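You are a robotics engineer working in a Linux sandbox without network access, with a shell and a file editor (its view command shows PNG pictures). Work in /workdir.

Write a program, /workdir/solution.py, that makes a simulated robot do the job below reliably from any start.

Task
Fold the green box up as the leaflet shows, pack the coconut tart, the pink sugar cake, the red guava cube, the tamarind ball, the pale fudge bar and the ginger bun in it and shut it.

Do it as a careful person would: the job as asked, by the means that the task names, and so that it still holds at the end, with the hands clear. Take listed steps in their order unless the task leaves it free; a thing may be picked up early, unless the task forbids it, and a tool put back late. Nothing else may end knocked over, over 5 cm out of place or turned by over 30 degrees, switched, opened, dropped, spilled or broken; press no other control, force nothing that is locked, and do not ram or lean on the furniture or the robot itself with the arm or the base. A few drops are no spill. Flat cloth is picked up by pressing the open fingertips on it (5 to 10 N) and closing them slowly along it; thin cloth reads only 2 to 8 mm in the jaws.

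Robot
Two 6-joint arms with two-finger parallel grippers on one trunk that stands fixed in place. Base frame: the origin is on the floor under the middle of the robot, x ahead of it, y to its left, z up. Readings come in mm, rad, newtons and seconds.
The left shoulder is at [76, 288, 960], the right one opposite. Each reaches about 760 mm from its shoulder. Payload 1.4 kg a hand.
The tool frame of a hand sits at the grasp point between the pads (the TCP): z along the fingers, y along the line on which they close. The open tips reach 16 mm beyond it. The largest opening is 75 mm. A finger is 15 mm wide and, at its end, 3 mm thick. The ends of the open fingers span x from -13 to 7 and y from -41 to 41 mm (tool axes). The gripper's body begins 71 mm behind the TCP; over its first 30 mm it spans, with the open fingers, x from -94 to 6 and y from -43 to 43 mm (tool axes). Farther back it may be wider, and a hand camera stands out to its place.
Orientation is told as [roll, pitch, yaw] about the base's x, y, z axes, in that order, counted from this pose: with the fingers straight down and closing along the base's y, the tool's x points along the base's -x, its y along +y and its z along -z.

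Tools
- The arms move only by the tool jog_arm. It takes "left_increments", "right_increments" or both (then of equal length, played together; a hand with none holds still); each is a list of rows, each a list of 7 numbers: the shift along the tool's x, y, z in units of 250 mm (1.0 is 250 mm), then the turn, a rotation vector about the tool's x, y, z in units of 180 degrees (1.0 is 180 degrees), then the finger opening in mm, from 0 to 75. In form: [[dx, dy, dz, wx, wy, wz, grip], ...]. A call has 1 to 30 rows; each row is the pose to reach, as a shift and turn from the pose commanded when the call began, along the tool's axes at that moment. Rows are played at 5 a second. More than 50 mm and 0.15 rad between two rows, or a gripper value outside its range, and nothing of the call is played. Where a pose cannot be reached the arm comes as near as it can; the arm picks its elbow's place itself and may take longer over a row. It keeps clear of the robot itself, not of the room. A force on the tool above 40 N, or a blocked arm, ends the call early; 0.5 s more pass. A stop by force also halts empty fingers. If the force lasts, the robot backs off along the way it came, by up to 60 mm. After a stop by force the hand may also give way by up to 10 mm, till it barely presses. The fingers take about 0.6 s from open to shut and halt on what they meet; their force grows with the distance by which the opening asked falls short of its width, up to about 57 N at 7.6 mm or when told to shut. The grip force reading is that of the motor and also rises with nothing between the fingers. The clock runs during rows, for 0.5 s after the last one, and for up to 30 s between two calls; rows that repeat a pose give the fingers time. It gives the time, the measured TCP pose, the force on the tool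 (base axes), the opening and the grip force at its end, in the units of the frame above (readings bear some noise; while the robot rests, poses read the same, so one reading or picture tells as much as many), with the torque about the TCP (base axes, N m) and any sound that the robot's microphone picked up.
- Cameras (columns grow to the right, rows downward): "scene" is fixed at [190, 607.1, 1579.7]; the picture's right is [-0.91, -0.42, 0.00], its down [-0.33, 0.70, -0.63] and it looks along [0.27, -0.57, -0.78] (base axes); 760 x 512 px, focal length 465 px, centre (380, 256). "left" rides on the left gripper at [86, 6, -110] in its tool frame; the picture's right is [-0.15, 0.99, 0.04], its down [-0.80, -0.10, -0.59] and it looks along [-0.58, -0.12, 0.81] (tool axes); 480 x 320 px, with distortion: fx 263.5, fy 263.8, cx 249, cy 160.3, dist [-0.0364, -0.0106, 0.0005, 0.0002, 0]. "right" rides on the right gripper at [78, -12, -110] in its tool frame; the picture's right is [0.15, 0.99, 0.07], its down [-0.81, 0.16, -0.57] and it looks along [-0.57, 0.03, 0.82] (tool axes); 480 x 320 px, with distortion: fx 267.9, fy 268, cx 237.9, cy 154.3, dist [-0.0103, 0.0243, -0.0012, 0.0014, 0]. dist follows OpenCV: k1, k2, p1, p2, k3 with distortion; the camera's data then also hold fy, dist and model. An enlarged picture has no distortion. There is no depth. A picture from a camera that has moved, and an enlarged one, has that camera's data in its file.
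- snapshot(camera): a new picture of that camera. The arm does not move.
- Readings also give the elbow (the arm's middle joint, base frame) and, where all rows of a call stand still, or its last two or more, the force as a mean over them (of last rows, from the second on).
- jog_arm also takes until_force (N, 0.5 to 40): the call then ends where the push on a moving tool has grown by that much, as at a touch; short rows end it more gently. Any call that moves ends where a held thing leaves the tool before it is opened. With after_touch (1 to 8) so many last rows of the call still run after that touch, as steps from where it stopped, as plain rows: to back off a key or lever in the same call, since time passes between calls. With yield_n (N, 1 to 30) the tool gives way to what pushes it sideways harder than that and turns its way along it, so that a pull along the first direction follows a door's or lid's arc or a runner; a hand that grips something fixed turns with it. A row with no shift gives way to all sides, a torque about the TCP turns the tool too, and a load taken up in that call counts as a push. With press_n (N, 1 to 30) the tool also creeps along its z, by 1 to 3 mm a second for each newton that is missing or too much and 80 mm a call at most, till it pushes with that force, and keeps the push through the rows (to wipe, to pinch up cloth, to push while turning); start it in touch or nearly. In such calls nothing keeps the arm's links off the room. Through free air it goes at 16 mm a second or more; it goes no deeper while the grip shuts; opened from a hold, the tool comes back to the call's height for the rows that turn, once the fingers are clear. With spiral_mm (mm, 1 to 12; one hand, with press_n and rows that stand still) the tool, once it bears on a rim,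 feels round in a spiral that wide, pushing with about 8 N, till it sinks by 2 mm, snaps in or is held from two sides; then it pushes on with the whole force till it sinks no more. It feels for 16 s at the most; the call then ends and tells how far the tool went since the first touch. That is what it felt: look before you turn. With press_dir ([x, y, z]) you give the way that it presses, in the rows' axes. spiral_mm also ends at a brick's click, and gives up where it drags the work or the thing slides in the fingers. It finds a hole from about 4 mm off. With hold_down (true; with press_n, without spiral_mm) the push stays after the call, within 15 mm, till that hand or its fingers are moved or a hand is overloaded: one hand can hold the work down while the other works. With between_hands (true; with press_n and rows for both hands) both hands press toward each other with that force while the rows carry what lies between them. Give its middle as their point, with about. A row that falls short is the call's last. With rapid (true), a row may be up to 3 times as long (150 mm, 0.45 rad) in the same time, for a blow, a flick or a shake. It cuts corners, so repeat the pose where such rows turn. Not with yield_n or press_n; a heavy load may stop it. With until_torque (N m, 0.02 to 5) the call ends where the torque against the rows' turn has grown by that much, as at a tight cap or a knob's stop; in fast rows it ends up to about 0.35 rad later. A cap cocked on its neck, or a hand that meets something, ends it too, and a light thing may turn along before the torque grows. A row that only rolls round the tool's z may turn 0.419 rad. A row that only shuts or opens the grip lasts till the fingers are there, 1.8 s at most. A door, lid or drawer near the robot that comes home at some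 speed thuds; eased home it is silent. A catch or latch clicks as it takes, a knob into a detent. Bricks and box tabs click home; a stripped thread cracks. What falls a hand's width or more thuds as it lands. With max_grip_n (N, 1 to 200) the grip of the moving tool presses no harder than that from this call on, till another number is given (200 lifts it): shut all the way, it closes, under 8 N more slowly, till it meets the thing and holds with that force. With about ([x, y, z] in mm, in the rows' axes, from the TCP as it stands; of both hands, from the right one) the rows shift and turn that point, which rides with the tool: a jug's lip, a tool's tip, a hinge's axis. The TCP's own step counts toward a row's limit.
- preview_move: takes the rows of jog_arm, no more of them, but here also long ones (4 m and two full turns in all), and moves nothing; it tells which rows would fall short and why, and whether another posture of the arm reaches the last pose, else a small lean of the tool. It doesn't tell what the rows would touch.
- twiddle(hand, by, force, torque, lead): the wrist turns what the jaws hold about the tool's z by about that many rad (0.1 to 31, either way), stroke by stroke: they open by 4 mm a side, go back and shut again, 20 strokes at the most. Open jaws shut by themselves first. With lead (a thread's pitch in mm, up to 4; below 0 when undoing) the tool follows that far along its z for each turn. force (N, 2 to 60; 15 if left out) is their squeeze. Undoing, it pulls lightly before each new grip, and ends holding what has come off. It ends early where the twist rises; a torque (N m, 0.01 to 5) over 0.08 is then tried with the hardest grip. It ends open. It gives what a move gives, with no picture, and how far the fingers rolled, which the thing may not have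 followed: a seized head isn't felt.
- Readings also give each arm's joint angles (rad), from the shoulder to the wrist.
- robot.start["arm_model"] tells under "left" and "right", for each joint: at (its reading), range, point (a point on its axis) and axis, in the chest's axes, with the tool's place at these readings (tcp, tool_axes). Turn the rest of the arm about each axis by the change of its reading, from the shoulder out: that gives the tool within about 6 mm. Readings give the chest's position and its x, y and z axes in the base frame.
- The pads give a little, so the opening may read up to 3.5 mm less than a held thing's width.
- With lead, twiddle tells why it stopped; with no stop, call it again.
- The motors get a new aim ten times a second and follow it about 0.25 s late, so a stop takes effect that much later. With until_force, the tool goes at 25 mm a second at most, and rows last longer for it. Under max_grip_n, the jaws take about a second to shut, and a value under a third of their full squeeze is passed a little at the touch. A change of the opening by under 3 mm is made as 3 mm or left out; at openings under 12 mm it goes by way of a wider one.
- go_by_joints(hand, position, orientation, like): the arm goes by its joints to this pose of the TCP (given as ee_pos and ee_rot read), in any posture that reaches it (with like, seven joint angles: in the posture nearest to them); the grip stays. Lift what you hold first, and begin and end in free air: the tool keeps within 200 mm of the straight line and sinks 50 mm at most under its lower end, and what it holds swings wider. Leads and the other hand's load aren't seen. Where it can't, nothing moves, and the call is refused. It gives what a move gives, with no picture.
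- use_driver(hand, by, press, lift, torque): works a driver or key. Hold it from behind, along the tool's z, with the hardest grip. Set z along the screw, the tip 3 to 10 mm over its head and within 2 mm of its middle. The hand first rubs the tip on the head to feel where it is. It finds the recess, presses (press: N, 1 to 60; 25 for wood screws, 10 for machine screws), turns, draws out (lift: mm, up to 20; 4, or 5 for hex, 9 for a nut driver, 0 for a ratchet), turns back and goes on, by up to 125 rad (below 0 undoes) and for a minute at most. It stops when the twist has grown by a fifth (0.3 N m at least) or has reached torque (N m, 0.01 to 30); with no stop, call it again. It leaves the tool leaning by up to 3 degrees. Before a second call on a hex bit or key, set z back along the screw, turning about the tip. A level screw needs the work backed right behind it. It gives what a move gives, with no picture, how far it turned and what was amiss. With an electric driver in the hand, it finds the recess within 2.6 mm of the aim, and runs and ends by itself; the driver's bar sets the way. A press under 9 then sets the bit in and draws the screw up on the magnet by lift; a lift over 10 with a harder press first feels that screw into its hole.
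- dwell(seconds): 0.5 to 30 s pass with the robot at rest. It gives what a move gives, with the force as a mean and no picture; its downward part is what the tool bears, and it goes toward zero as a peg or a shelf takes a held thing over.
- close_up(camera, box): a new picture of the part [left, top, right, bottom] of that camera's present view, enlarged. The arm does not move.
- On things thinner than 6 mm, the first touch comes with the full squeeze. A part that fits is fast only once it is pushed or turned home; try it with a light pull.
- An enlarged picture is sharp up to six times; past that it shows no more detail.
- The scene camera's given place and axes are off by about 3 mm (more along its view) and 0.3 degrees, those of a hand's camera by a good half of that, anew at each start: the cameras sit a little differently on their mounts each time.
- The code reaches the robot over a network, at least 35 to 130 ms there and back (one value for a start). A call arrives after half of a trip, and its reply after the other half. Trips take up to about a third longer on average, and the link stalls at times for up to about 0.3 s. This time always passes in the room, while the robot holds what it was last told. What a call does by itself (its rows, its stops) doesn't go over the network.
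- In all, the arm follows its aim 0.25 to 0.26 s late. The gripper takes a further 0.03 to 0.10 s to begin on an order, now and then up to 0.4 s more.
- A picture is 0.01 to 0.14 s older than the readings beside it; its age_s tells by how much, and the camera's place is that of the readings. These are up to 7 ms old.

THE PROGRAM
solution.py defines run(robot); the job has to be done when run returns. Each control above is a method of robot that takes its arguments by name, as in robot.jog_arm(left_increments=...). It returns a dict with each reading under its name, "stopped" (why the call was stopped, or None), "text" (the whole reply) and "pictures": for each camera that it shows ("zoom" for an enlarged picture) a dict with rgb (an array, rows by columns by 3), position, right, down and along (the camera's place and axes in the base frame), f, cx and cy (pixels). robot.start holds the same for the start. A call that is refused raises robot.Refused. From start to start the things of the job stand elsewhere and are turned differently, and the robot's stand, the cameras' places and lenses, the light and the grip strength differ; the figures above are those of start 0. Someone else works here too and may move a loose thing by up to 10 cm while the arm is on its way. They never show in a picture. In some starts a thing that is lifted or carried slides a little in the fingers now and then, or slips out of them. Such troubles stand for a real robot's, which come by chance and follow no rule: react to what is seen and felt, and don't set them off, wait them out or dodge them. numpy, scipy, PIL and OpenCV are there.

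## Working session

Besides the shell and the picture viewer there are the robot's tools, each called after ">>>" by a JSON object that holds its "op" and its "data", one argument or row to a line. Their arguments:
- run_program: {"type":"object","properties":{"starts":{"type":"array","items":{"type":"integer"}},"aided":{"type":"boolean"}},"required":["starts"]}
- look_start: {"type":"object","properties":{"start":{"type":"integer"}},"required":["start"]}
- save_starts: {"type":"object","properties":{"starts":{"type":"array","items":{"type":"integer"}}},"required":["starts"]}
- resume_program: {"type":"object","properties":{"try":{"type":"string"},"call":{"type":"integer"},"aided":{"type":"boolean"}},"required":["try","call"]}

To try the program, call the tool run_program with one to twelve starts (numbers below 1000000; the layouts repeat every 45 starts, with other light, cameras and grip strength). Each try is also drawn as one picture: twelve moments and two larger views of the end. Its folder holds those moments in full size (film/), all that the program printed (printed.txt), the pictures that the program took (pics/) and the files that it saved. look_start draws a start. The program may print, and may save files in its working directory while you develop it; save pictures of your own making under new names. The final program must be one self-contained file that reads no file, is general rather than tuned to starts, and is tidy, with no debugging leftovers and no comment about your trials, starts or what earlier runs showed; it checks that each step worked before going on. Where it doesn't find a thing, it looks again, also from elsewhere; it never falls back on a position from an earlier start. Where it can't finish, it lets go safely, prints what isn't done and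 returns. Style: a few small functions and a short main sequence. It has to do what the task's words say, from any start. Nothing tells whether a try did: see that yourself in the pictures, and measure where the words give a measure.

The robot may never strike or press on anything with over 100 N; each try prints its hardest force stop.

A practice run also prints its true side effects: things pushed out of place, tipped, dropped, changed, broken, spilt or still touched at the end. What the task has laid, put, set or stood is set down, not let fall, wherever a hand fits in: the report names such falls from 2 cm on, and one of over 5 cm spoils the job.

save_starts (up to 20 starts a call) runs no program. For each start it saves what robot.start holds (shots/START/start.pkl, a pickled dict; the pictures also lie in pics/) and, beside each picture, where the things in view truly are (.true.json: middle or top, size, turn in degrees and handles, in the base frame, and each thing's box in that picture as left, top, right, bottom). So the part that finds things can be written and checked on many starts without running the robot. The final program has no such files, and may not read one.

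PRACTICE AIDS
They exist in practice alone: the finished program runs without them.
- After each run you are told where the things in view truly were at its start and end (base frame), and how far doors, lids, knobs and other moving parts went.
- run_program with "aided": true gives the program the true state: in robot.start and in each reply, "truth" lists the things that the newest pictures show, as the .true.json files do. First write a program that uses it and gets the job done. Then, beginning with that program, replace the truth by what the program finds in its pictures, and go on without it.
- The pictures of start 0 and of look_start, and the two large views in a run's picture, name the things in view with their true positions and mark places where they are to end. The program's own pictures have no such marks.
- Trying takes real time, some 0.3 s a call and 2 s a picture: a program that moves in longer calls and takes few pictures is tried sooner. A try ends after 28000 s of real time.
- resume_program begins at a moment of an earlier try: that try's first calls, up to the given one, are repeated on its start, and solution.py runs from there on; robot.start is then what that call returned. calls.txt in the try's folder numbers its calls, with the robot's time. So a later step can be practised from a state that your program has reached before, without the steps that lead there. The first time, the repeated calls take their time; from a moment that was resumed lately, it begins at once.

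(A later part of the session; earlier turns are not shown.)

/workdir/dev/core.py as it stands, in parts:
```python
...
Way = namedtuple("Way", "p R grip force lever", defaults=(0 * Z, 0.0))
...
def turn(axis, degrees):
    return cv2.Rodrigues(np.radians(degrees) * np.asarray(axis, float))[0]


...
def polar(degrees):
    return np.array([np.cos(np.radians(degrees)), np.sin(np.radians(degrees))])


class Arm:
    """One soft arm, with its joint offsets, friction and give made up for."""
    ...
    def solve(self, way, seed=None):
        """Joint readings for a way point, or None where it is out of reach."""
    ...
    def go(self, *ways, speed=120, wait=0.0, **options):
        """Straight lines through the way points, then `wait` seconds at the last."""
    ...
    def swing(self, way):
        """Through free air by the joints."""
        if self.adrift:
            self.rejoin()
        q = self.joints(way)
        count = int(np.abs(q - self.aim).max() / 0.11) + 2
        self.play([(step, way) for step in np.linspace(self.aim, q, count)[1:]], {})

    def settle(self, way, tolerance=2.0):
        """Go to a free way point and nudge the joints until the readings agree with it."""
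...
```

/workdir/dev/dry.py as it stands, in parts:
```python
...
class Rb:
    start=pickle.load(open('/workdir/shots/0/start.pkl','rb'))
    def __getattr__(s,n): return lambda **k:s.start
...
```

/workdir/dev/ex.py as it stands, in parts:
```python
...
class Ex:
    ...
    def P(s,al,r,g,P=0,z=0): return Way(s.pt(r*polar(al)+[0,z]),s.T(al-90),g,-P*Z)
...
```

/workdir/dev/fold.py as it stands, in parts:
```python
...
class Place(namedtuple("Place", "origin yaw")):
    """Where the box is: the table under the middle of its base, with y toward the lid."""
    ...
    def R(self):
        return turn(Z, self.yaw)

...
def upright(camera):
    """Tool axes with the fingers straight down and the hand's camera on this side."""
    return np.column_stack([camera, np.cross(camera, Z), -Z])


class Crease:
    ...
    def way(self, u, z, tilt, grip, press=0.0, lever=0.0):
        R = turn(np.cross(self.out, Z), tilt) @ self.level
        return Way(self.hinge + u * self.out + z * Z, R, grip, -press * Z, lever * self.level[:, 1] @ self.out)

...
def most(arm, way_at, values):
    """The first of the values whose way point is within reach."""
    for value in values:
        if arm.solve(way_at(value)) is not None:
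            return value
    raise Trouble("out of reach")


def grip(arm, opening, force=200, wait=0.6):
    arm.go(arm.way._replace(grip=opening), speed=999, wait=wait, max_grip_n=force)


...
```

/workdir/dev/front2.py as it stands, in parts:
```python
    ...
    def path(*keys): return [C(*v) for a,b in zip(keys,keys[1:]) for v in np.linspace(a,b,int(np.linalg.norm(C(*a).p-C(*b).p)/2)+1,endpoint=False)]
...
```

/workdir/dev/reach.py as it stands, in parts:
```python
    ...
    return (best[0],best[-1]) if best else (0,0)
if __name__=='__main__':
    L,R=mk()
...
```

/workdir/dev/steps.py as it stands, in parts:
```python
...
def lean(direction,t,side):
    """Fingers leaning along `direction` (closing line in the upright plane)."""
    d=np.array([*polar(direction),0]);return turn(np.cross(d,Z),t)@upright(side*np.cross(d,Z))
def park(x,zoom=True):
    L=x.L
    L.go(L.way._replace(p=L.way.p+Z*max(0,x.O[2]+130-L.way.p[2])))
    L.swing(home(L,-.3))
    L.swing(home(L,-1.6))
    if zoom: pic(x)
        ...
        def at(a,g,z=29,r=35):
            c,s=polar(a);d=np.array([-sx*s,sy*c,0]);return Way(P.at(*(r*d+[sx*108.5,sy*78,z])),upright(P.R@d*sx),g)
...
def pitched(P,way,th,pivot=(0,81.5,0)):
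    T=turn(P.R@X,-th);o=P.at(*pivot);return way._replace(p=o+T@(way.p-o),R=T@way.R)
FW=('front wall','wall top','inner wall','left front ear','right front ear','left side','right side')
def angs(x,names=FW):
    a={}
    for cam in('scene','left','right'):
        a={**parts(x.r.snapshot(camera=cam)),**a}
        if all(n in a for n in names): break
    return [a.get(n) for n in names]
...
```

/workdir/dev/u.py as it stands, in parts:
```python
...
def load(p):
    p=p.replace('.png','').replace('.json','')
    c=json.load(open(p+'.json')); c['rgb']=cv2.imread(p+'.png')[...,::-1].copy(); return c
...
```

>>> {"op": "resume_program", "data": {
  "try": "058_start0",
  "call": 532,
  "aided": true
}}

```text
start 0: the program ran to its end; ended at 699 s after 25 calls; force stops 0; side effects: none; picture: runs/059_start0/film.png
truly, at the start (base frame, mm): green box middle [428.0, 93.0, 738.0], turned 19.0 degrees; coconut tart middle [664.0, -187.0, 751.0], turned -24.0 degrees; green box inside top [427.0, 95.0, 739.0], turned 19.0 degrees; pink sugar cake middle [620.0, -255.0, 752.0], turned -53.0 degrees; red guava cube middle [514.0, -202.0, 752.0], turned 165.0 degrees; tamarind ball middle [566.0, -325.0, 753.0], turned 88.0 degrees; pale fudge bar middle [590.0, -146.0, 750.0], turned -166.0 degrees; ginger bun middle [499.0, -278.0, 752.0], turned 173.0 degrees; green box left side middle [307.0, 51.0, 738.0], turned to 0.0 degrees (shut 90.0, open 0.0); green box left back ear middle [273.0, 149.0, 738.0], turned to 0.0 degrees (shut 90.0, open 0.0); green box left front ear middle [341.0, -48.0, 738.0], turned to 0.0 degrees (shut 90.0, open 0.0); green box back wall middle [394.0, 191.0, 738.0], turned to -0.0 degrees (shut 90.0, open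 0.0); green box front wall middle [462.0, -4.0, 738.0], turned to -0.0 degrees (shut 90.0, open 0.0); green box wall top middle [470.0, -28.0, 738.0], turned to -0.0 degrees (shut 90.0, open 0.0); green box left lid wing middle [249.0, 248.0, 738.0], turned to 0.0 degrees (shut 90.0, open 0.0); green box inner wall middle [478.0, -51.0, 738.0], turned to 0.0 degrees (shut 90.0, open 0.0)
truly, at the end (base frame, mm): green box middle [377.0, 270.0, 738.0], turned -3.0 degrees; coconut tart middle [664.0, -187.0, 751.0], turned -24.0 degrees; green box inside top [377.0, 272.0, 739.0], turned -3.0 degrees; pink sugar cake middle [620.0, -255.0, 752.0], turned -53.0 degrees; red guava cube middle [514.0, -202.0, 752.0], turned 165.0 degrees; tamarind ball middle [566.0, -325.0, 753.0], turned 88.0 degrees; pale fudge bar middle [590.0, -146.0, 750.0], turned -166.0 degrees; green box wall top middle [372.0, 164.0, 776.0], turned to 56.7 degrees (shut 90.0, open 0.0); green box inner wall middle [373.0, 184.0, 789.0], turned to 40.6 degrees (shut 90.0, open 0.0); green box front wall middle [373.0, 176.0, 755.0], turned to 53.1 degrees (shut 90.0, open 0.0); green box right front ear middle [455.0, 188.0, 762.0], turned to 88.2 degrees (shut 90.0, open 0.0); baking tray middle [572.0, -225.0, 740.0], turned -33.0 degrees; green box left front ear middle [291.0, 194.0, 763.0], turned to 86.1 degrees (shut 90.0, open 0.0); green box left lid wing middle [268.0, 480.0, 738.0], turned to 0.5 degrees (shut 90.0, open 0.0); green box right side middle [485.0, 266.0, 759.0], turned to 85.1 degrees (shut 90.0, open 0.0); green box left side middle [267.0, 275.0, 759.0], turned to 81.2 degrees (shut 90.0, open 0.0)
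truly, parts that move: green box left side turns from 90 (shut) to 0 (open) degrees: 0 at the start, 0 to 90.9 on the way, 81.2 at the end; green box left back ear turns from 90 (shut) to 0 (open) degrees: 0 at the start, 0 to 88.2 on the way, 88 at the end; green box left front ear turns from 90 (shut) to 0 (open) degrees: 0 at the start, 0 to 113.1 on the way, 86.1 at the end; green box back wall turns from 90 (shut) to 0 (open) degrees: -0 at the start, -1.5 to 0.1 on the way, 0.1 at the end; green box front wall turns from 90 (shut) to 0 (open) degrees: -0 at the start, -0 to 93.4 on the way, 53.1 at the end; green box wall top turns from 90 (shut) to 0 (open) degrees: -0 at the start, -0 to 98.3 on the way, 56.7 at the end; green box left lid wing turns from 90 (shut) to 0 (open) degrees: 0 at the start, 0 to 0.5 on the way, 0.5 at the end; green box inner wall turns from 90 (shut) to 0 (open) degrees: 0 at the start, 0 to 74.6 on the way, 40.6 at the end
0 [ -4.9 -66.8   7. ] e [  6.7  -0.1 -10.6] [ 1.8 -0.   0.1] F [-2.  6. 20.] 39.6 0.1 [88.7, 97.5, 37.5, 89.5, 90.1, 90.8, 91.3] [0. 0. 2.] 1.0 0
(-10, 14, 30, 13) [ -6.4 -65.7   8.2] e [ 3.6  5.8 -5.8] [ 2.4 -0.5  0.4] F [ 6.  5. 12.] 28.8 6.9 [88.3, 98.3, 52.1, 89.5, 89.5, 90.8, 91.3] [-0. -3.  4.] 1.0 2
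[]
(-9, 14, 20, 9) [ -6.8 -65.8  10. ] e [ 3.2  6.7 -4. ] [ 2.4 -1.1  0.9] F [4. 4. 7.] 23.1 24.5 [88.5, 97.5, 60.2, 89.5, 89.5, 90.8, None] [ 2. -3. 17.] 0.0 11
[]
(-7, 14, 12, 6) [ -5.4 -67.3  11.1] e [ 4.6  7.2 -2.9] [ 2.4 -1.2  0.6] F [-1. -0.  4.] 22.2 51.7 [88.5, 96.4, 61.8, 89.5, 89.5, None, None] [ 2. -4. 19.] -1.0 12
[]
(-5, 14, 0, 5) [ -4.  -69.7  12.4] e [ 6.   6.8 -1.6] [ 2.3 -1.2  0.4] F [ 9. 10.  2.] 22.0 50.3 [88.5, 95.0, 63.7, 89.5, 89.5, None, None] [ 1. -5. 19.] -1.0 12
[]
dict_keys(['stopped', 'text', 't', 'left_ee_pos', 'left_ee_rot', 'left_force', 'left_mean force', 'left_ft_torque', 'left_gripper_width', 'left_grasp_force', 'left_joint angles', 'left_elbow', 'right_ee_pos', 'right_ee_rot', 'right_force', 'right_mean force', 'right_ft_torque', 'right_gripper_width', 'right_grasp_force', 'right_joint angles', 'right_elbow', "right joints allow a turn about the tool's z of", 'chest position', 'chest axes', 'stops so far', 'truth', 'pictures'])
held [ -3.9 -71.   13. ] e [ 6.1  5.5 -1. ] [ 1.8 -1.2  0.3] F [7. 6. 3.] 19.6 47.1 [88.3, 87.8, 74.6, 89.5, 89.5, None, None] [ 1. -6. 23.] -1.0 15
[53.1, 56.7, 40.6, 86.1, 88.2, 81.2, 85.1] Place(origin=array([377. , 270. , 736.3]), yaw=-3.0)
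```

```bash
cd /workdir && cat > solution.py <<'EOF'
import sys,os
sys.path.insert(0,'/workdir/dev')
from steps import *
def run(robot):
    x=Ex(robot);L,R=x.L,x.R;P=x.look()
    L.go(L.way._replace(force=0*Z),L.way._replace(force=0*Z,p=L.way.p+P.R@[0,40,130]))
    W=lambda u,z,g,f,t=31:Way(P.at(-10,-81.5-u,z),lean(P.yaw+88,t,-1),g,-f*Z)
    def st(t): x.st(t,*FW[:3],h='right');[print(k,v) for k,v in R.reply.items() if 'sound' in k or 'heard' in k or 'micro' in k]
    R.go(W(-10,16,30,10),W(-9,18,20,5),W(-5,22,0,0),wait=.6,max_grip_n=200);st('a')
    for k in range(3): R.go(R.way,wait=3);st('w')
    for k in range(5):
        if R.width<13: break
        grip(R,R.width+3.5,wait=.2);grip(R,0,wait=2);st('p')
    print(R.reply['text'][-300:])
EOF
```

```text
(no output)
```

>>> {"op": "resume_program", "data": {
  "try": "058_start0",
  "call": 532,
  "aided": true
}}

```text
start 0: the program ran to its end; ended at 697 s after 17 calls; force stops 0; side effects: sweet box front is still touched; sweet box inner is still touched; picture: runs/060_start0/film.png
truly, at the start (base frame, mm): green box middle [428.0, 93.0, 738.0], turned 19.0 degrees; coconut tart middle [664.0, -187.0, 751.0], turned -24.0 degrees; green box inside top [427.0, 95.0, 739.0], turned 19.0 degrees; pink sugar cake middle [620.0, -255.0, 752.0], turned -53.0 degrees; red guava cube middle [514.0, -202.0, 752.0], turned 165.0 degrees; tamarind ball middle [566.0, -325.0, 753.0], turned 88.0 degrees; pale fudge bar middle [590.0, -146.0, 750.0], turned -166.0 degrees; ginger bun middle [499.0, -278.0, 752.0], turned 173.0 degrees; green box left side middle [307.0, 51.0, 738.0], turned to 0.0 degrees (shut 90.0, open 0.0); green box left back ear middle [273.0, 149.0, 738.0],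 turned to 0.0 degrees (shut 90.0, open 0.0); green box left front ear middle [341.0, -48.0, 738.0], turned to 0.0 degrees (shut 90.0, open 0.0); green box back wall middle [394.0, 191.0, 738.0], turned to -0.0 degrees (shut 90.0, open 0.0); green box front wall middle [462.0, -4.0, 738.0], turned to -0.0 degrees (shut 90.0, open 0.0); green box wall top middle [470.0, -28.0, 738.0], turned to -0.0 degrees (shut 90.0, open 0.0); green box left lid wing middle [249.0, 248.0, 738.0], turned to 0.0 degrees (shut 90.0, open 0.0); green box inner wall middle [478.0, -51.0, 738.0], turned to 0.0 degrees (shut 90.0, open 0.0)
truly, at the end (base frame, mm): green box middle [383.0, 274.0, 767.0], turned -2.0 degrees; coconut tart middle [664.0, -187.0, 751.0], turned -24.0 degrees; green box inside top [383.0, 275.0, 769.0], turned -2.0 degrees; pink sugar cake middle [620.0, -255.0, 752.0], turned -53.0 degrees; red guava cube middle [514.0, -202.0, 752.0], turned 165.0 degrees; tamarind ball middle [566.0, -325.0, 753.0], turned 88.0 degrees; pale fudge bar middle [590.0, -146.0, 750.0], turned -166.0 degrees; ginger bun middle [499.0, -278.0, 752.0], turned 173.0 degrees; green box inner wall middle [380.0, 197.0, 764.0], turned to 98.0 degrees (shut 90.0, open 0.0); green box front wall middle [380.0, 189.0, 758.0], turned to 88.9 degrees (shut 90.0, open 0.0); green box wall top middle [380.0, 184.0, 780.0], turned to 73.5 degrees (shut 90.0, open 0.0); green box back wall middle [387.0, 370.0, 803.0], turned to -0.7 degrees (shut 90.0, open 0.0); green box left back ear middle [304.0, 343.0, 815.0], turned to 88.0 degrees (shut 90.0, open 0.0); green box lid middle [391.0, 463.0, 835.0], turned to -1.1 degrees (shut 90.0, open 0.0); green box right back ear middle [468.0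, 336.0, 815.0], turned to 88.6 degrees (shut 90.0, open 0.0); green box left side middle [276.0, 270.0, 787.0], turned to 89.8 degrees (shut 90.0, open 0.0)
truly, parts that move: green box left side turns from 90 (shut) to 0 (open) degrees: 0 at the start, 0 to 91 on the way, 89.8 at the end; green box left back ear turns from 90 (shut) to 0 (open) degrees: 0 at the start, 0 to 88.2 on the way, 88 at the end; green box left front ear turns from 90 (shut) to 0 (open) degrees: 0 at the start, 0 to 0 on the way, 0 at the end; green box back wall turns from 90 (shut) to 0 (open) degrees: -0 at the start, -2.3 to -0 on the way, -0.7 at the end; green box front wall turns from 90 (shut) to 0 (open) degrees: -0 at the start, -0 to 88.9 on the way, 88.9 at the end; green box wall top turns from 90 (shut) to 0 (open) degrees: -0 at the start, -0 to 97.6 on the way, 73.5 at the end; green box left lid wing turns from 90 (shut) to 0 (open) degrees: 0 at the start, 0 to 0 on the way, 0 at the end; green box inner wall turns from 90 (shut) to 0 (open) degrees: 0 at the start, 0 to 98 on the way, 98 at the end
a [-10.9 -77.   14.8] e [-0.9 -0.5 -7.2] [0.1 0.3 0.5] F [10. 10. -4.] 23.3 55.5 [88.5, 97.2, 60.8] [ -5. -15.  16.] 0.0 8
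w [-12.8 -80.5  14. ] e [-2.8 -4.  -8. ] [-0.9  0.4 -0. ] F [10. 11. -3.] 22.9 54.0 [88.5, 95.4, 63.2] [ -5. -19.  15.] -1.0 7
w [-13.  -80.8  15.6] e [-3.  -4.3 -6.4] [-1.   0.5 -0. ] F [ 2.  2. -4.] 21.8 47.2 [88.5, 92.6, 67.1] [ -5. -19.  19.] -1.0 10
w [-12.6 -79.7  16.7] e [-2.6 -3.2 -5.3] [-0.7  0.4 -0. ] F [ 3.  3. -3.] 16.9 44.5 [88.4, 79.8, 87.2] [ -4. -17.  27.] -1.0 16
p [-12.9 -78.2  18.4] e [-2.9 -1.7 -3.6] [-0.4  0.4  0. ] F [ 0.  0. -0.] 13.9 56.8 [88.7, 75.4, 94.6] [ -3. -12.  29.] -2.0 19
p [-11.6 -79.4  19.4] e [-1.6 -2.9 -2.6] [-1.   0.4 -0.1] F [-9. -9.  1.] 12.8 57.0 [88.9, 73.5, 98.0] [ -2. -12.  31.] -2.0 21
ght_joint angles: [0.84, 1.29, 0.0, 0.719, 0.771, 1.244, 0.902]
right_elbow: [243.0, -96.1, 1032.9]
right joints allow a turn about the tool's z of: [1.047, -2.967]
chest position: [-0.0, 0.1, 960.1]
chest axes: [[1.0, 0.0, 0.0], [0.0, 1.0, 0.0], [0.0, 0.0, 1.0]]
stops so far: 4, the hardest at 40 N
```

```bash
cd /workdir && tail -1 runs/060_start0/calls.txt; cat > solution.py <<'EOF'
import sys,os
sys.path.insert(0,'/workdir/dev')
from steps import *
def run(robot):
    x=Ex(robot);L,R=x.L,x.R;P=x.look()
    def st(t): x.st(t,*FW[:3],h='right');[print(l) for l in R.reply['text'].split('\n') if not l.startswith(('left','right','chest','stops','t:'))]
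    for k in range(2): R.go(R.way,wait=3);st('w')
    for k in range(5):
        grip(R,R.width+3.5,wait=.2);grip(R,0,wait=2);st('p')
EOF
```

```text
549 697.4 s snapshot
```

>>> {"op": "resume_program", "data": {
  "try": "060_start0",
  "call": 549,
  "aided": true
}}

```text
start 0: the program ran to its end; ended at 724 s after 21 calls; force stops 0; side effects: sweet box front is still touched; sweet box inner is still touched; picture: runs/061_start0/film.png
truly, at the start (base frame, mm): green box middle [428.0, 93.0, 738.0], turned 19.0 degrees; coconut tart middle [664.0, -187.0, 751.0], turned -24.0 degrees; green box inside top [427.0, 95.0, 739.0], turned 19.0 degrees; pink sugar cake middle [620.0, -255.0, 752.0], turned -53.0 degrees; red guava cube middle [514.0, -202.0, 752.0], turned 165.0 degrees; tamarind ball middle [566.0, -325.0, 753.0], turned 88.0 degrees; pale fudge bar middle [590.0, -146.0, 750.0], turned -166.0 degrees; ginger bun middle [499.0, -278.0, 752.0], turned 173.0 degrees; green box left side middle [307.0, 51.0, 738.0], turned to 0.0 degrees (shut 90.0, open 0.0); green box left back ear middle [273.0, 149.0, 738.0], turned to 0.0 degrees (shut 90.0, open 0.0); green box left front ear middle [341.0, -48.0, 738.0], turned to 0.0 degrees (shut 90.0, open 0.0); green box back wall middle [394.0, 191.0, 738.0], turned to -0.0 degrees (shut 90.0, open 0.0); green box front wall middle [462.0, -4.0, 738.0], turned to -0.0 degrees (shut 90.0, open 0.0); green box wall top middle [470.0, -28.0, 738.0], turned to -0.0 degrees (shut 90.0, open 0.0); green box left lid wing middle [249.0, 248.0, 738.0], turned to 0.0 degrees (shut 90.0, open 0.0); green box inner wall middle [478.0, -51.0, 738.0], turned to 0.0 degrees (shut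 90.0, open 0.0)
truly, at the end (base frame, mm): green box middle [383.0, 276.0, 769.0], turned -2.0 degrees; coconut tart middle [664.0, -187.0, 751.0], turned -24.0 degrees; green box inside top [383.0, 277.0, 771.0], turned -2.0 degrees; pink sugar cake middle [620.0, -255.0, 752.0], turned -53.0 degrees; red guava cube middle [514.0, -202.0, 752.0], turned 165.0 degrees; tamarind ball middle [566.0, -325.0, 753.0], turned 88.0 degrees; pale fudge bar middle [590.0, -146.0, 750.0], turned -166.0 degrees; ginger bun middle [499.0, -278.0, 752.0], turned 173.0 degrees; green box wall top middle [379.0, 187.0, 779.0], turned to 72.2 degrees (shut 90.0, open 0.0); green box inner wall middle [380.0, 200.0, 763.0], turned to 100.6 degrees (shut 90.0, open 0.0); green box front wall middle [380.0, 192.0, 758.0], turned to 89.1 degrees (shut 90.0, open 0.0); green box back wall middle [387.0, 372.0, 809.0], turned to -1.4 degrees (shut 90.0, open 0.0); green box left back ear middle [303.0, 344.0, 820.0], turned to 87.9 degrees (shut 90.0, open 0.0); green box lid middle [390.0, 463.0, 844.0], turned to -0.5 degrees (shut 90.0, open 0.0); green box right back ear middle [468.0, 337.0, 820.0], turned to 88.5 degrees (shut 90.0, open 0.0); green box right side middle [489.0, 264.0, 789.0], turned to 89.6 degrees (shut 90.0, open 0.0)
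truly, parts that move: green box left side turns from 90 (shut) to 0 (open) degrees: 0 at the start, 0 to 91 on the way, 89.5 at the end; green box left back ear turns from 90 (shut) to 0 (open) degrees: 0 at the start, 0 to 88.2 on the way, 87.9 at the end; green box left front ear turns from 90 (shut) to 0 (open) degrees: 0 at the start, 0 to 0 on the way, 0 at the end; green box back wall turns from 90 (shut) to 0 (open) degrees: -0 at the start, -2.6 to -0 on the way, -1.4 at the end; green box front wall turns from 90 (shut) to 0 (open) degrees: -0 at the start, -0 to 89.9 on the way, 89.1 at the end; green box wall top turns from 90 (shut) to 0 (open) degrees: -0 at the start, -0 to 97.6 on the way, 72.2 at the end; green box left lid wing turns from 90 (shut) to 0 (open) degrees: 0 at the start, 0 to 0 on the way, 0 at the end; green box inner wall turns from 90 (shut) to 0 (open) degrees: 0 at the start, 0 to 109 on the way, 100.6 at the end
w [ -4.7 -68.1  20.6] e [-0.3 -3.2 -1.4] [-0.9  0.3 -0.2] F [ 2.  3. -2.] 12.1 55.1 [89.1, 72.2, 100.6] [ 0.  0. 33.] -2.0 22
w [ -5.3 -65.9  21.1] e [-0.9 -1.1 -0.9] [-0.6  0.1 -0. ] F [ 6.  6. -2.] 11.4 51.2 [89.2, 71.2, 102.8] [ 1.  0. 35.] -2.0 24
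p [ -4.4 -63.9  26.4] e [-0.   1.   4.4] [-0.1 -0.1  0.1] F [ 5.  5. -2.] 10.1 48.8 [89.5, 70.6, 105.4] [ 1.  3. 44.] -2.0 27
p [ -3.2 -63.8  26.1] e [1.2 1.1 4.1] [ 0.3  0.1 -0.2] F [5. 4. 1.] 9.2 56.1 [89.7, 70.2, 107.4] [ 1.  7. 41.] -2.0 29
p [ -4.  -64.3  20.9] e [ 0.4  0.6 -1.1] [ 0.1 -0.2  0. ] F [-5. -4.  1.] 8.6 56.7 [89.9, 71.2, 109.0] [ 1.  3. 44.] -2.0 31
p [ -6.2 -67.   22.4] e [-1.8 -2.1  0.4] [-0.6  0.4  0.1] F [-10. -11.   0.] 8.6 56.9 [89.9, 71.4, 108.8] [-1. -1. 43.] -2.0 30
p [ -6.1 -66.3  21.4] e [-1.7 -1.4 -0.6] [-0.4  0.4 -0. ] F [1. 0. 2.] 11.7 57.1 [89.1, 72.2, 100.6] [-0.  2. 33.] -2.0 23
```

```bash
cd /workdir && tail -21 runs/061_start0/calls.txt | tr '\n' ';'; cat > solution.py <<'EOF'
import sys,os
sys.path.insert(0,'/workdir/dev')
from steps import *
def run(robot):
    x=Ex(robot);L,R=x.L,x.R;P=x.look()
    def st(t): x.st(t,*FW[:3],h='right');[print(l) for l in R.reply['text'].split('\n') if not l.startswith(('left','right','chest','stops','t:'))]
    R.go(R.way,wait=3);st('w')
    for f in(30,20,14,10,7):
        grip(R,0,f,wait=3);st(f)
EOF
```

```text
550 697.4 s snapshot;551 697.5 s snapshot;552 701.2 s jog_arm;553 701.3 s snapshot;554 705.0 s jog_arm;555 705.1 s snapshot;556 706.0 s jog_arm;557 708.8 s jog_arm;558 708.8 s snapshot;559 709.8 s jog_arm;560 712.5 s jog_arm;561 712.5 s snapshot;562 713.5 s jog_arm;563 716.2 s jog_arm;564 716.3 s snapshot;565 717.2 s jog_arm;566 720.0 s jog_arm;567 720.0 s snapshot;568 721.0 s jog_arm;569 723.7 s jog_arm;570 723.8 s snapshot;
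```

>>> {"op": "resume_program", "data": {
  "try": "061_start0",
  "call": 564,
  "aided": true
}}

```text
start 0: the program ran to its end; ended at 739 s after 14 calls; force stops 0; side effects: sweet box front is still touched; sweet box inner is still touched; picture: runs/062_start0/film.png
truly, at the start (base frame, mm): green box middle [428.0, 93.0, 738.0], turned 19.0 degrees; coconut tart middle [664.0, -187.0, 751.0], turned -24.0 degrees; green box inside top [427.0, 95.0, 739.0], turned 19.0 degrees; pink sugar cake middle [620.0, -255.0, 752.0], turned -53.0 degrees; red guava cube middle [514.0, -202.0, 752.0], turned 165.0 degrees; tamarind ball middle [566.0, -325.0, 753.0], turned 88.0 degrees; pale fudge bar middle [590.0, -146.0, 750.0], turned -166.0 degrees; ginger bun middle [499.0, -278.0, 752.0], turned 173.0 degrees; green box left side middle [307.0, 51.0, 738.0], turned to 0.0 degrees (shut 90.0, open 0.0); green box left back ear middle [273.0, 149.0, 738.0], turned to 0.0 degrees (shut 90.0, open 0.0); green box left front ear middle [341.0, -48.0, 738.0], turned to 0.0 degrees (shut 90.0, open 0.0); green box back wall middle [394.0, 191.0, 738.0], turned to -0.0 degrees (shut 90.0, open 0.0); green box front wall middle [462.0, -4.0, 738.0], turned to -0.0 degrees (shut 90.0, open 0.0); green box wall top middle [470.0, -28.0, 738.0], turned to -0.0 degrees (shut 90.0, open 0.0); green box left lid wing middle [249.0, 248.0, 738.0], turned to 0.0 degrees (shut 90.0, open 0.0); green box inner wall middle [478.0, -51.0, 738.0], turned to 0.0 degrees (shut 90.0, open 0.0)
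truly, at the end (base frame, mm): green box middle [382.0, 275.0, 778.0], turned -2.0 degrees; coconut tart middle [664.0, -187.0, 751.0], turned -24.0 degrees; green box inside top [382.0, 276.0, 780.0], turned -2.0 degrees; pink sugar cake middle [620.0, -255.0, 752.0], turned -53.0 degrees; red guava cube middle [514.0, -202.0, 752.0], turned 165.0 degrees; tamarind ball middle [566.0, -325.0, 753.0], turned 88.0 degrees; pale fudge bar middle [590.0, -146.0, 750.0], turned -166.0 degrees; ginger bun middle [499.0, -278.0, 752.0], turned 173.0 degrees; green box wall top middle [380.0, 186.0, 778.0], turned to 71.6 degrees (shut 90.0, open 0.0); green box inner wall middle [380.0, 198.0, 762.0], turned to 107.8 degrees (shut 90.0, open 0.0); green box front wall middle [380.0, 194.0, 756.0], turned to 89.8 degrees (shut 90.0, open 0.0); green box back wall middle [385.0, 365.0, 829.0], turned to -1.4 degrees (shut 90.0, open 0.0); green box lid middle [388.0, 452.0, 874.0], turned to -1.2 degrees (shut 90.0, open 0.0); green box right back ear middle [466.0, 331.0, 836.0], turned to 88.5 degrees (shut 90.0, open 0.0); green box left back ear middle [302.0, 336.0, 836.0], turned to 87.9 degrees (shut 90.0, open 0.0); green box left side middle [275.0, 268.0, 797.0], turned to 89.3 degrees (shut 90.0, open 0.0)
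truly, parts that move: green box left side turns from 90 (shut) to 0 (open) degrees: 0 at the start, 0 to 89.8 on the way, 89.3 at the end; green box left back ear turns from 90 (shut) to 0 (open) degrees: 0 at the start, 0 to 88 on the way, 87.9 at the end; green box left front ear turns from 90 (shut) to 0 (open) degrees: 0 at the start, 0 to 0 on the way, 0 at the end; green box back wall turns from 90 (shut) to 0 (open) degrees: -0 at the start, -2.6 to -0 on the way, -1.4 at the end; green box front wall turns from 90 (shut) to 0 (open) degrees: -0 at the start, -0 to 89.9 on the way, 89.8 at the end; green box wall top turns from 90 (shut) to 0 (open) degrees: -0 at the start, -0 to 73.5 on the way, 71.6 at the end; green box left lid wing turns from 90 (shut) to 0 (open) degrees: 0 at the start, 0 to 0 on the way, 0 at the end; green box inner wall turns from 90 (shut) to 0 (open) degrees: 0 at the start, 0 to 109 on the way, 107.8 at the end
w [ -4.9 -67.3  21.9] e [ 0.4  0.6 -0.1] [ 0.1 -0.2  0. ] F [-6. -7.  1.] 8.6 57.1 [89.9, 71.2, 108.9] [ 0.  0. 44.] -2.0 31
30 [ -4.6 -68.3  20.9] e [ 0.7 -0.4 -1.1] [ 0.1 -0.  -0.1] F [-5. -5.  1.] 8.8 30.1 [89.9, 71.2, 108.9] [ 0.  0. 43.] -2.0 31
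20 [ -6.9 -69.7  21.7] e [-1.6 -1.8 -0.3] [-0.6  0.4  0. ] F [-10. -11.   1.] 8.8 23.2 [89.9, 71.2, 108.9] [-2. -2. 43.] -2.0 30
14 [ -7.4 -69.8  21.6] e [-2.1 -1.9 -0.4] [-0.5  0.5  0.1] F [2. 2. 1.] 9.0 13.4 [89.9, 71.2, 108.9] [-2. -2. 43.] -2.0 30
10 [ -6.  -70.1  21.7] e [-0.7 -2.2 -0.3] [-0.5  0.4 -0.1] F [1. 1. 1.] 9.0 12.6 [89.9, 71.2, 108.9] [-2. -2. 43.] -2.0 30
7 [ -6.8 -69.1  22. ] e [-1.5 -1.3 -0. ] [-0.3  0.3  0.1] F [5. 5. 0.] 9.5 7.3 [89.8, 71.6, 107.8] [-2. -2. 42.] -2.0 30
```

```bash
cd /workdir && cat > solution.py <<'EOF'
import sys,os
sys.path.insert(0,'/workdir/dev')
from steps import *
def run(robot):
    x=Ex(robot);L,R=x.L,x.R;P=x.look()
    def st(t): x.st(t,*FW[:3],h='right');[print(l) for l in R.reply['text'].split('\n') if not l.startswith(('left','right','chest','stops','t:'))]
    d=(R.way.R[:,2]-Z)/1.93
    for g,f in((20,10),(20,20),(20,27),(12,27),(8,20)):
        R.go(R.way._replace(force=f*d),wait=2,max_grip_n=g);st((g,f))
    robot.close_up(camera='scene',box=[330,290,480,390])
    robot.snapshot(camera='left')
EOF
```

```text
(no output)
```

>>> {"op": "resume_program", "data": {
  "try": "061_start0",
  "call": 564,
  "aided": true
}}

```text
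start 0: the program ran to its end; ended at 732 s after 14 calls; force stops 0; side effects: sweet box is still touched; sweet box front is still touched; sweet box inner is still touched; picture: runs/063_start0/film.png
truly, at the start (base frame, mm): green box middle [428.0, 93.0, 738.0], turned 19.0 degrees; coconut tart middle [664.0, -187.0, 751.0], turned -24.0 degrees; green box inside top [427.0, 95.0, 739.0], turned 19.0 degrees; pink sugar cake middle [620.0, -255.0, 752.0], turned -53.0 degrees; red guava cube middle [514.0, -202.0, 752.0], turned 165.0 degrees; tamarind ball middle [566.0, -325.0, 753.0], turned 88.0 degrees; pale fudge bar middle [590.0, -146.0, 750.0], turned -166.0 degrees; ginger bun middle [499.0, -278.0, 752.0], turned 173.0 degrees; green box left side middle [307.0, 51.0, 738.0], turned to 0.0 degrees (shut 90.0, open 0.0); green box left back ear middle [273.0, 149.0, 738.0], turned to 0.0 degrees (shut 90.0, open 0.0); green box left front ear middle [341.0, -48.0, 738.0], turned to 0.0 degrees (shut 90.0, open 0.0); green box back wall middle [394.0, 191.0, 738.0], turned to -0.0 degrees (shut 90.0, open 0.0); green box front wall middle [462.0, -4.0, 738.0], turned to -0.0 degrees (shut 90.0, open 0.0); green box wall top middle [470.0, -28.0, 738.0], turned to -0.0 degrees (shut 90.0, open 0.0); green box left lid wing middle [249.0, 248.0, 738.0], turned to 0.0 degrees (shut 90.0, open 0.0); green box inner wall middle [478.0, -51.0, 738.0], turned to 0.0 degrees (shut 90.0, open 0.0)
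truly, at the end (base frame, mm): green box middle [384.0, 277.0, 782.0], turned -2.0 degrees; coconut tart middle [664.0, -187.0, 751.0], turned -24.0 degrees; green box inside top [384.0, 278.0, 784.0], turned -2.0 degrees; pink sugar cake middle [620.0, -255.0, 752.0], turned -53.0 degrees; red guava cube middle [514.0, -202.0, 752.0], turned 165.0 degrees; tamarind ball middle [566.0, -325.0, 753.0], turned 88.0 degrees; pale fudge bar middle [590.0, -146.0, 750.0], turned -166.0 degrees; ginger bun middle [499.0, -278.0, 752.0], turned 173.0 degrees; green box front wall middle [382.0, 197.0, 756.0], turned to 89.5 degrees (shut 90.0, open 0.0); green box inner wall middle [382.0, 201.0, 760.0], turned to 98.2 degrees (shut 90.0, open 0.0); green box wall top middle [381.0, 188.0, 776.0], turned to 82.3 degrees (shut 90.0, open 0.0); green box back wall middle [386.0, 364.0, 837.0], turned to -1.8 degrees (shut 90.0, open 0.0); green box left front ear middle [302.0, 201.0, 758.0], turned to 89.6 degrees (shut 90.0, open 0.0); green box lid middle [388.0, 449.0, 886.0], turned to -1.3 degrees (shut 90.0, open 0.0); green box left back ear middle [303.0, 334.0, 843.0], turned to 87.9 degrees (shut 90.0, open 0.0); green box right back ear middle [467.0, 330.0, 842.0], turned to 88.5 degrees (shut 90.0, open 0.0)
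truly, parts that move: green box left side turns from 90 (shut) to 0 (open) degrees: 0 at the start, 0 to 89.6 on the way, 89.6 at the end; green box left back ear turns from 90 (shut) to 0 (open) degrees: 0 at the start, 0 to 87.9 on the way, 87.9 at the end; green box left front ear turns from 90 (shut) to 0 (open) degrees: 0 at the start, 0 to 89.6 on the way, 89.6 at the end; green box back wall turns from 90 (shut) to 0 (open) degrees: -0 at the start, -1.8 to -0 on the way, -1.8 at the end; green box front wall turns from 90 (shut) to 0 (open) degrees: -0 at the start, -0 to 89.9 on the way, 89.5 at the end; green box wall top turns from 90 (shut) to 0 (open) degrees: -0 at the start, -0 to 82.3 on the way, 82.3 at the end; green box left lid wing turns from 90 (shut) to 0 (open) degrees: 0 at the start, 0 to 0 on the way, 0 at the end; green box inner wall turns from 90 (shut) to 0 (open) degrees: 0 at the start, 0 to 109 on the way, 98.2 at the end
(20, 10) [ -5.4 -68.8  17.8] e [-0.1 -0.9 -4.2] [-0.4 -0.3 -0.1] F [-5. -9. 13.] 8.8 23.2 [89.9, 72.0, 108.2] [ 0.  0. 44.] -2.0 31
(20, 20) [ -5.  -68.9  12.9] e [ 0.3 -1.  -9.1] [-0.3 -0.3  0.1] F [-2. -9. 26.] 9.0 21.7 [89.5, 81.6, 99.0] [ 0.  0. 45.] -2.0 32
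heard: click, click
(20, 27) [ -5.9 -65.4  -8.2] e [ -0.7   2.5 -30.2] [ 0.1 -0.5 -0.2] F [ 3. -2. 27.] 9.0 19.5 [89.5, 82.3, 98.2] [ 0.  0. 46.] -2.0 33
(12, 27) [ -5.9 -65.4  -8.2] e [ -0.7   2.5 -30.2] [ 0.1 -0.5 -0.2] F [ 2. -4. 27.] 9.0 12.4 [89.5, 82.3, 98.2] [ 0.  0. 46.] -2.0 33
(8, 20) [ -4.4 -59.8   2.5] e [  0.9   8.1 -19.5] [ 1.2 -1.1 -0.2] F [-3. -6. 13.] 9.0 12.5 [89.5, 82.3, 98.2] [ 0.  0. 46.] -2.0 33
```

```bash
cd /workdir && cat dev/reach.py | head -20; cat > dev/r2.py <<'EOF'
import sys;sys.path.insert(0,'/workdir/dev')
from core import *
import pickle,itertools
class Rb: start=pickle.load(open('/workdir/shots/0/start.pkl','rb'))
L,R=Arm(Rb,'left'),Arm(Rb,'right')
def span(arm,f,vals,mid):
    q0=arm.solve(f(mid))
    if q0 is None: return None
    out=[]
    for vs in([v for v in vals if v<=mid][::-1],[v for v in vals if v>=mid]):
        q=q0;b=mid
        for v in vs:
            q=arm.solve(f(v),q)
            if q is None: break
            b=v
        out.append(b)
    return tuple(out)
def tool(z,x): return np.column_stack([x,np.cross(z,x),z])
def wing(O,B,tau,sx,sg,cs=1):
    T=B@turn(X,tau);o=O+B@[0,81.5,1.5]
    def f(a):
        d=T@[sx*polar(a)[0],0,polar(a)[1]];h=T@Y;c,s=polar(sg)
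        return Way(o+T@[sx*101.7,160,0]+16*d,tool(-(c*d+s*h),cs*(c*h-s*d)),0)
    return f
def flap(O,B,tau,sg,cs):
    T=B@turn(X,tau);o=O+B@[0,81.5,1.5]
    def f(a):
        d=T@[0,*polar(a)];h=T@-X;c,s=polar(sg)
        return Way(o+T@[0,196,0]+16*d,tool(-(c*d+s*h),cs*(c*h-s*d)),0)
    return f
def tip(O,B,sg):
    def f(a):
        T=B@turn(X,-a);c,s=polar(sg)
        return Way(O+B@[0,81.5,0]+T@[0,-160,18],T@tool(-(c*Z-s*X),-c*X-s*Z),0)
    return f
if __name__=='__main__':
  for cx,cy,yaw in itertools.product((385,),(200,270),(-15,0,20)):
    O=np.array([cx,cy,740.]);B=turn(Z,yaw);print(cx,cy,yaw,'tip',[span(L,tip(O,B,s),range(0,100,5),0) for s in(0,15,30)])
    for tau in(35,52):
        print('  tau',tau,*[(sx,[span(L,wing(O,B,tau,sx,s),range(0,170,10),80) for s in(20,45,60,75)]) for sx in(-1,1)])
    for tau in(20,35,52,70): print('  flap',tau,[span(L,flap(O,B,tau,s,1),range(0,170,10),70) for s in(0,20,40,55)])
EOF
python3 dev/r2.py
```

```text
from core import *
import pickle
class Rb: pass
def mk(n=0):
    rb=Rb();rb.start=pickle.load(open(f'/workdir/shots/{n}/start.pkl','rb'))
    L,R=Arm(rb,'left'),Arm(rb,'right');L.other,R.other=R,L
    return L,R
def frame(cam): return np.column_stack([cam,np.cross(-Z,cam),-Z])
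def trange(a,p,out):
    best=None
    for cam in(np.cross(out,Z),-np.cross(out,Z)):
        ok=[];q=None
        for t in range(-70,75,5):
            q=a.solve(Way(p,turn(np.cross(out,Z),t)@frame(cam),0),q)
            if q is not None: ok.append(t)
        if ok and(best is None or len(ok)>len(best)):best=ok
    return (best[0],best[-1]) if best else (0,0)
if __name__=='__main__':
    L,R=mk()
    for name,out in(('near',-X),('flap',Y)):
385 200 -15 tip [(0, 55), (0, 65), (0, 75)]
  tau 35 (-1, [None, None, None, None]) (1, [(80, 100), None, None, None])
  tau 52 (-1, [(80, 130), None, None, None]) (1, [(80, 110), (80, 100), None, None])
  flap 20 [(60, 150), (40, 150), (20, 130), (0, 120)]
  flap 35 [(50, 140), (20, 140), (0, 120), (0, 110)]
  flap 52 [(30, 120), (0, 120), (0, 110), (0, 110)]
  flap 70 [(10, 90), (0, 100), (0, 100), (0, 90)]
385 200 0 tip [(0, 70), (0, 80), (0, 85)]
  tau 35 (-1, [(70, 130), None, None, None]) (1, [(80, 120), (80, 100), None, None])
  tau 52 (-1, [(60, 120), (70, 140), (80, 150), None]) (1, [(80, 120), (80, 120), (80, 110), (80, 100)])
  flap 20 [(40, 150), (20, 150), (0, 130), (0, 120)]
  flap 35 [(30, 130), (10, 140), (0, 130), (0, 110)]
  flap 52 [(10, 110), (0, 120), (0, 120), (0, 110)]
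  flap 70 [(0, 70), (0, 100), (0, 100), (0, 100)]
385 200 20 tip [(0, 80), (0, 85), (0, 85)]
  tau 35 (-1, [(60, 140), (60, 160), (80, 160), None]) (1, [(70, 150), (70, 130), (60, 110), (60, 100)])
  tau 52 (-1, [(20, 130), (30, 160), (40, 160), (70, 160)]) (1, [None, (70, 130), (70, 130), (40, 110)])
  flap 20 [(20, 140), (0, 150), (0, 150), (0, 70)]
  flap 35 [(0, 120), (0, 130), (0, 140), (0, 120)]
  flap 52 [(0, 90), (0, 110), (0, 120), (0, 120)]
  flap 70 [None, (0, 80), (0, 90), (0, 100)]
385 270 -15 tip [(0, 50), (0, 60), (0, 70)]
  tau 35 (-1, [None, None, None, None]) (1, [(80, 90), None, None, None])
  tau 52 (-1, [None, None, None, None]) (1, [(80, 100), (80, 90), None, None])
  flap 20 [(70, 150), (50, 150), (30, 130), (20, 130)]
  flap 35 [(50, 140), (30, 130), (20, 120), (0, 120)]
  flap 52 [(40, 120), (20, 120), (0, 110), (0, 110)]
  flap 70 [(20, 100), (0, 100), (0, 100), (0, 90)]
385 270 0 tip [(0, 60), (0, 70), (0, 80)]
  tau 35 (-1, [None, None, None, None]) (1, [(80, 110), None, None, None])
  tau 52 (-1, [(70, 130), None, None, None]) (1, [(80, 110), (80, 100), (80, 100), None])
  flap 20 [(50, 150), (30, 150), (10, 130), (0, 120)]
  flap 35 [(40, 140), (20, 130), (0, 120), (0, 110)]
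  flap 52 [(30, 120), (0, 120), (0, 110), (0, 100)]
  flap 70 [(10, 90), (0, 100), (0, 100), (0, 90)]
385 270 20 tip [(0, 75), (0, 80), (0, 85)]
  tau 35 (-1, [(60, 140), (80, 140), None, None]) (1, [(80, 130), (70, 110), (80, 100), (80, 90)])
  tau 52 (-1, [(50, 130), (60, 140), (70, 160), None]) (1, [(80, 130), (80, 120), (70, 110), (70, 100)])
  flap 20 [(30, 150), (10, 150), (0, 140), (0, 100)]
  flap 35 [(20, 130), (0, 140), (0, 130), (0, 100)]
  flap 52 [(0, 100), (0, 120), (0, 120), (0, 110)]
  flap 70 [(0, 70), (0, 90), (0, 100), (0, 100)]
```

```bash
cd /workdir && cat dev/top.py dev/u.py; python3 dev/top.py
```

```text
from u import *
ims=[]
for i in range(20):
    c=load(f'/workdir/shots/{i}/pics/000_scene.png')
    T={t['name']:t for t in json.load(open(f'/workdir/shots/{i}/pics/000_scene.true.json'))['things']}
    z=T['green box']['foot_top_z'][0]
    s=3.5
    Y,X=np.meshgrid(np.arange(700,-650,-s),np.arange(900,0,-s))
    im=mosaic([c],np.stack([X,Y,X*0+z],-1)).copy()
    f=lambda x,y:(int((700-y)/s),int((900-x)/s))
    for y in(300,-300): cv2.circle(im,f(60,y),int(500/s),(255,255,0),1)
    for x in range(100,900,100):
        for y in range(-600,700,100): cv2.circle(im,f(x,y),2 if (x,y)==(400,0) else 0,(255,0,0),2 if y==0 else 1)
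    cv2.putText(im,str(i),(5,20),0,.7,(255,0,0),2)
    ims.append(im)
save('/tmp/m.png',np.vstack([np.hstack(ims[k*5:k*5+5]) for k in range(4)]))
import json,glob,numpy as np,cv2
def load(p):
    p=p.replace('.png','').replace('.json','')
    c=json.load(open(p+'.json')); c['rgb']=cv2.imread(p+'.png')[...,::-1].copy(); return c
def proj(c,P):
    P=np.asarray(P,float)-np.array(c['position'])
    x=P@np.array(c['right']);y=P@np.array(c['down']);z=P@np.array(c['along'])
    x=x/z;y=y/z
    if c.get('dist') is not None:
        k1,k2,p1,p2,k3=c['dist'];r=x*x+y*y;k=1+k1*r+k2*r*r+k3*r**3
        x,y=x*k+2*p1*x*y+p2*(r+2*x*x),y*k+p1*(r+2*y*y)+2*p2*x*y
    return np.stack([c['cx']+c['f']*x,c['cy']+c.get('fy',c['f'])*y],-1)
def ray(c,uv):
    uv=np.asarray(uv,float).reshape(-1,2)
    K=np.array([[c['f'],0,c['cx']],[0,c.get('fy',c['f']),c['cy']],[0,0,1]])
    n=cv2.undistortPoints(uv[:,None],K,np.array(c.get('dist') or [0]*5,float))[:,0]
    d=n[:,:1]*np.array(c['right'])+n[:,1:]*np.array(c['down'])+np.array(c['along'])
    return d/np.linalg.norm(d,axis=1,keepdims=True)
def mosaic(cs,P):
    acc=np.zeros(P.shape[:2]+(3,));w=np.zeros(P.shape[:2])
    for c in cs:
        uv=proj(c,P).astype(np.float32)-0.5;h,ww=c['rgb'].shape[:2]
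        m=(uv[...,0]>1)&(uv[...,0]<ww-2)&(uv[...,1]>1)&(uv[...,1]<h-2)
        acc+=cv2.remap(c['rgb'],uv[...,0],uv[...,1],cv2.INTER_CUBIC)*m[...,None];w+=m
    return (acc/np.maximum(w,1)[...,None]).astype(np.uint8)
def save(p,im): cv2.imwrite(p,im[...,::-1] if im.ndim==3 else im)
```

View /tmp/m.png

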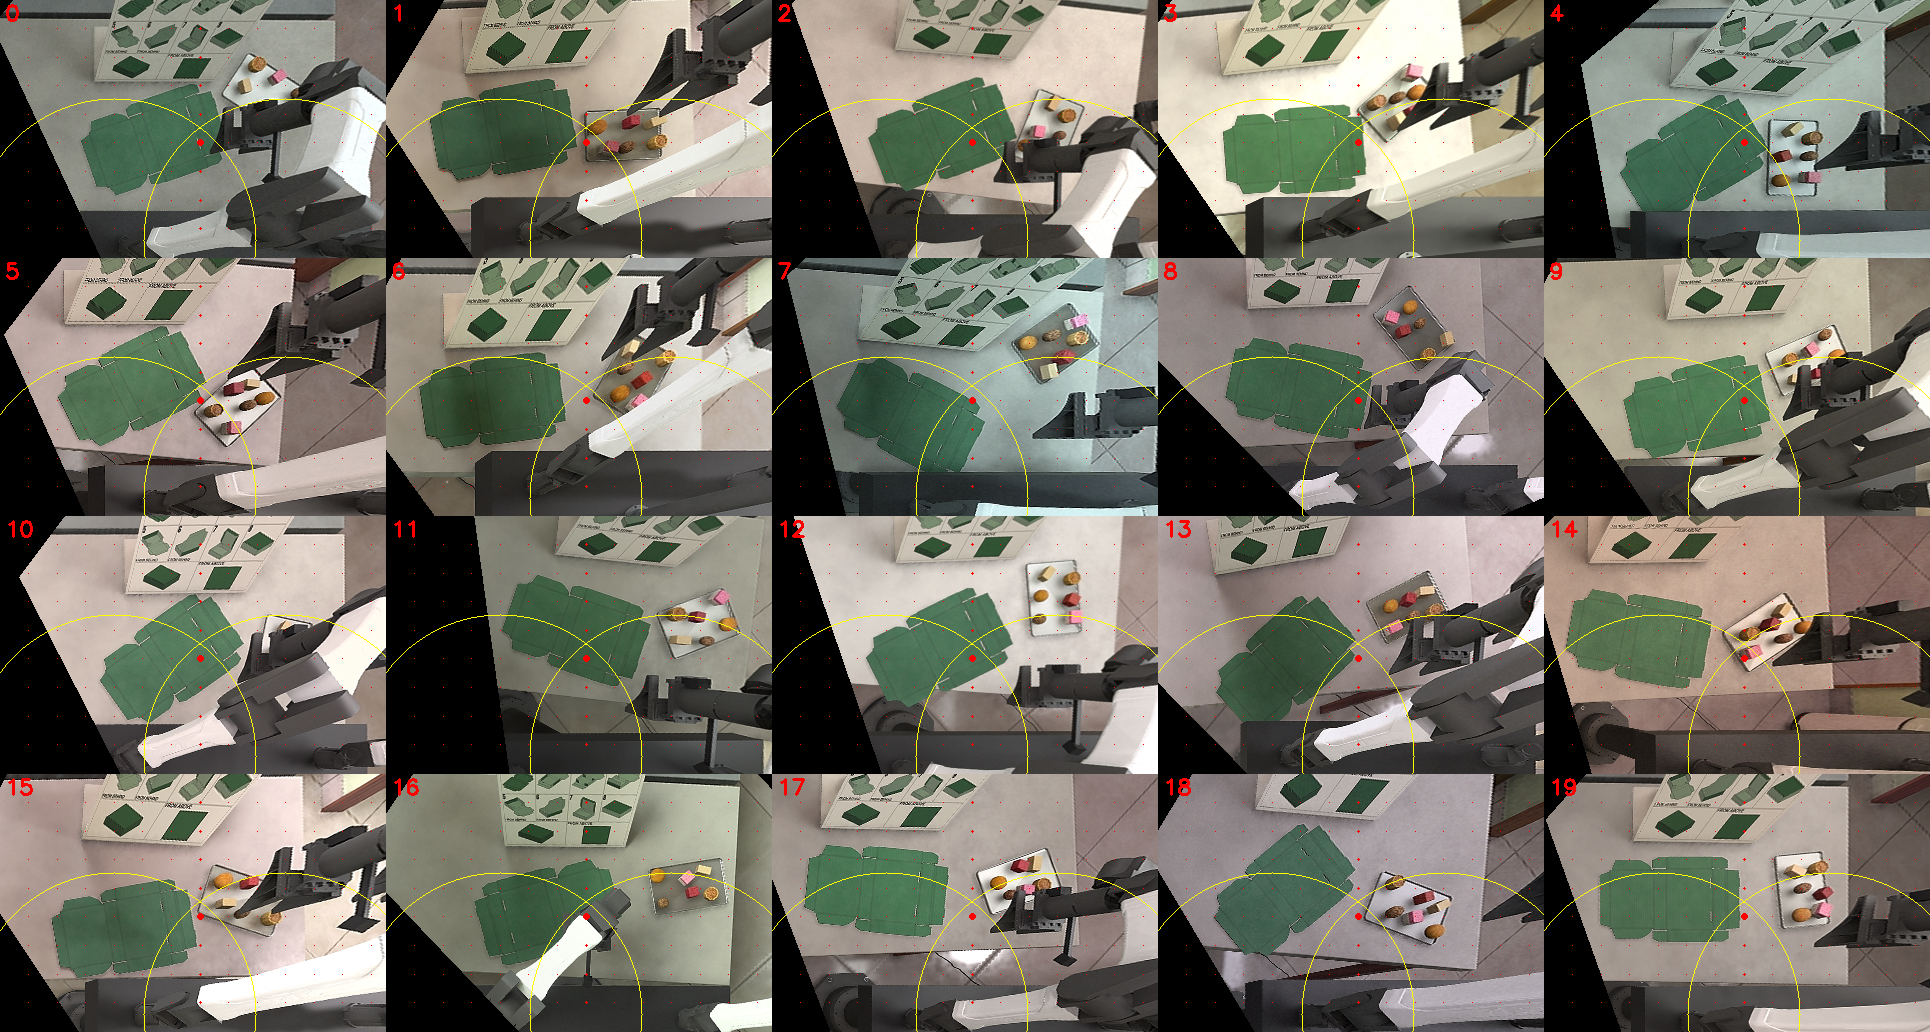

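```bash
cd /workdir && cat > solution.py <<'EOF'
import sys,os
sys.path.insert(0,'/workdir/dev')
from steps import *
def run(robot):
    x=Ex(robot);L,R=x.L,x.R
    if robot.start['t']>0:
        w=R.way._replace(force=0*Z);R.go(w);R.go(w._replace(grip=12),speed=999);R.go(w._replace(grip=45),speed=12,max_grip_n=200);x.st('open',*FW[:3],h='right')
        w=R.way;R.go(w._replace(p=w.p-70*w.R[:,2]),w._replace(p=w.p+[-40,-300,120]))
    print(angs(x));P=x.look();print(P)
    def hold(P,a,z=18,g=0,up=0):
        w=pitched(P,Way(P.at(0,-77.8,z),P.R@turn(Y,-22)@upright(-X),g),a);return w._replace(p=w.p+up*Z)
    L.swing(hold(P,0,110,45));L.settle(hold(P,0,58,45),3);L.go(hold(P,0,18,45));grip(L,0);x.st('grip',*FW[:3])
    Q=Place(np.array([385,165,P.origin[2]]),0)
    L.go(hold(P,0,up=3),hold(Q,0,up=3),speed=80)
    a=most(L,lambda a:hold(Q,a+3),range(90,50,-2))
    L.go(*(hold(Q,b) for b in np.linspace(0,a,9)),wait=10);x.st(a,'back wall','lid')
    L.go(*(hold(Q,b) for b in np.linspace(a,.58*a,4)));x.st('back','back wall','lid')
    grip(L,45);L.go(hold(Q,.58*a,70,45));x.st('off','back wall','lid')
    park(x)
EOF
python3 dev/dry.py 384 276 -2 2>&1| tail -3
```

```text
[None, None, None, None, None, None, None]
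Place(origin=array([384. , 276. , 736.3]), yaw=-2.0)
{'w': (630, 'run:14', [-0.0, -193.0, 21.0], [-0.9, -0.0, -0.4], 20), 'z': (86, 'grip:50', [-4.0, -82.0, 18.0], [-0.9, 0.0, -0.4], 20), 'b': (542, 'run:14', [-0.0, -193.0, 21.0], [-0.9, -0.0, -0.4], 20)}
```

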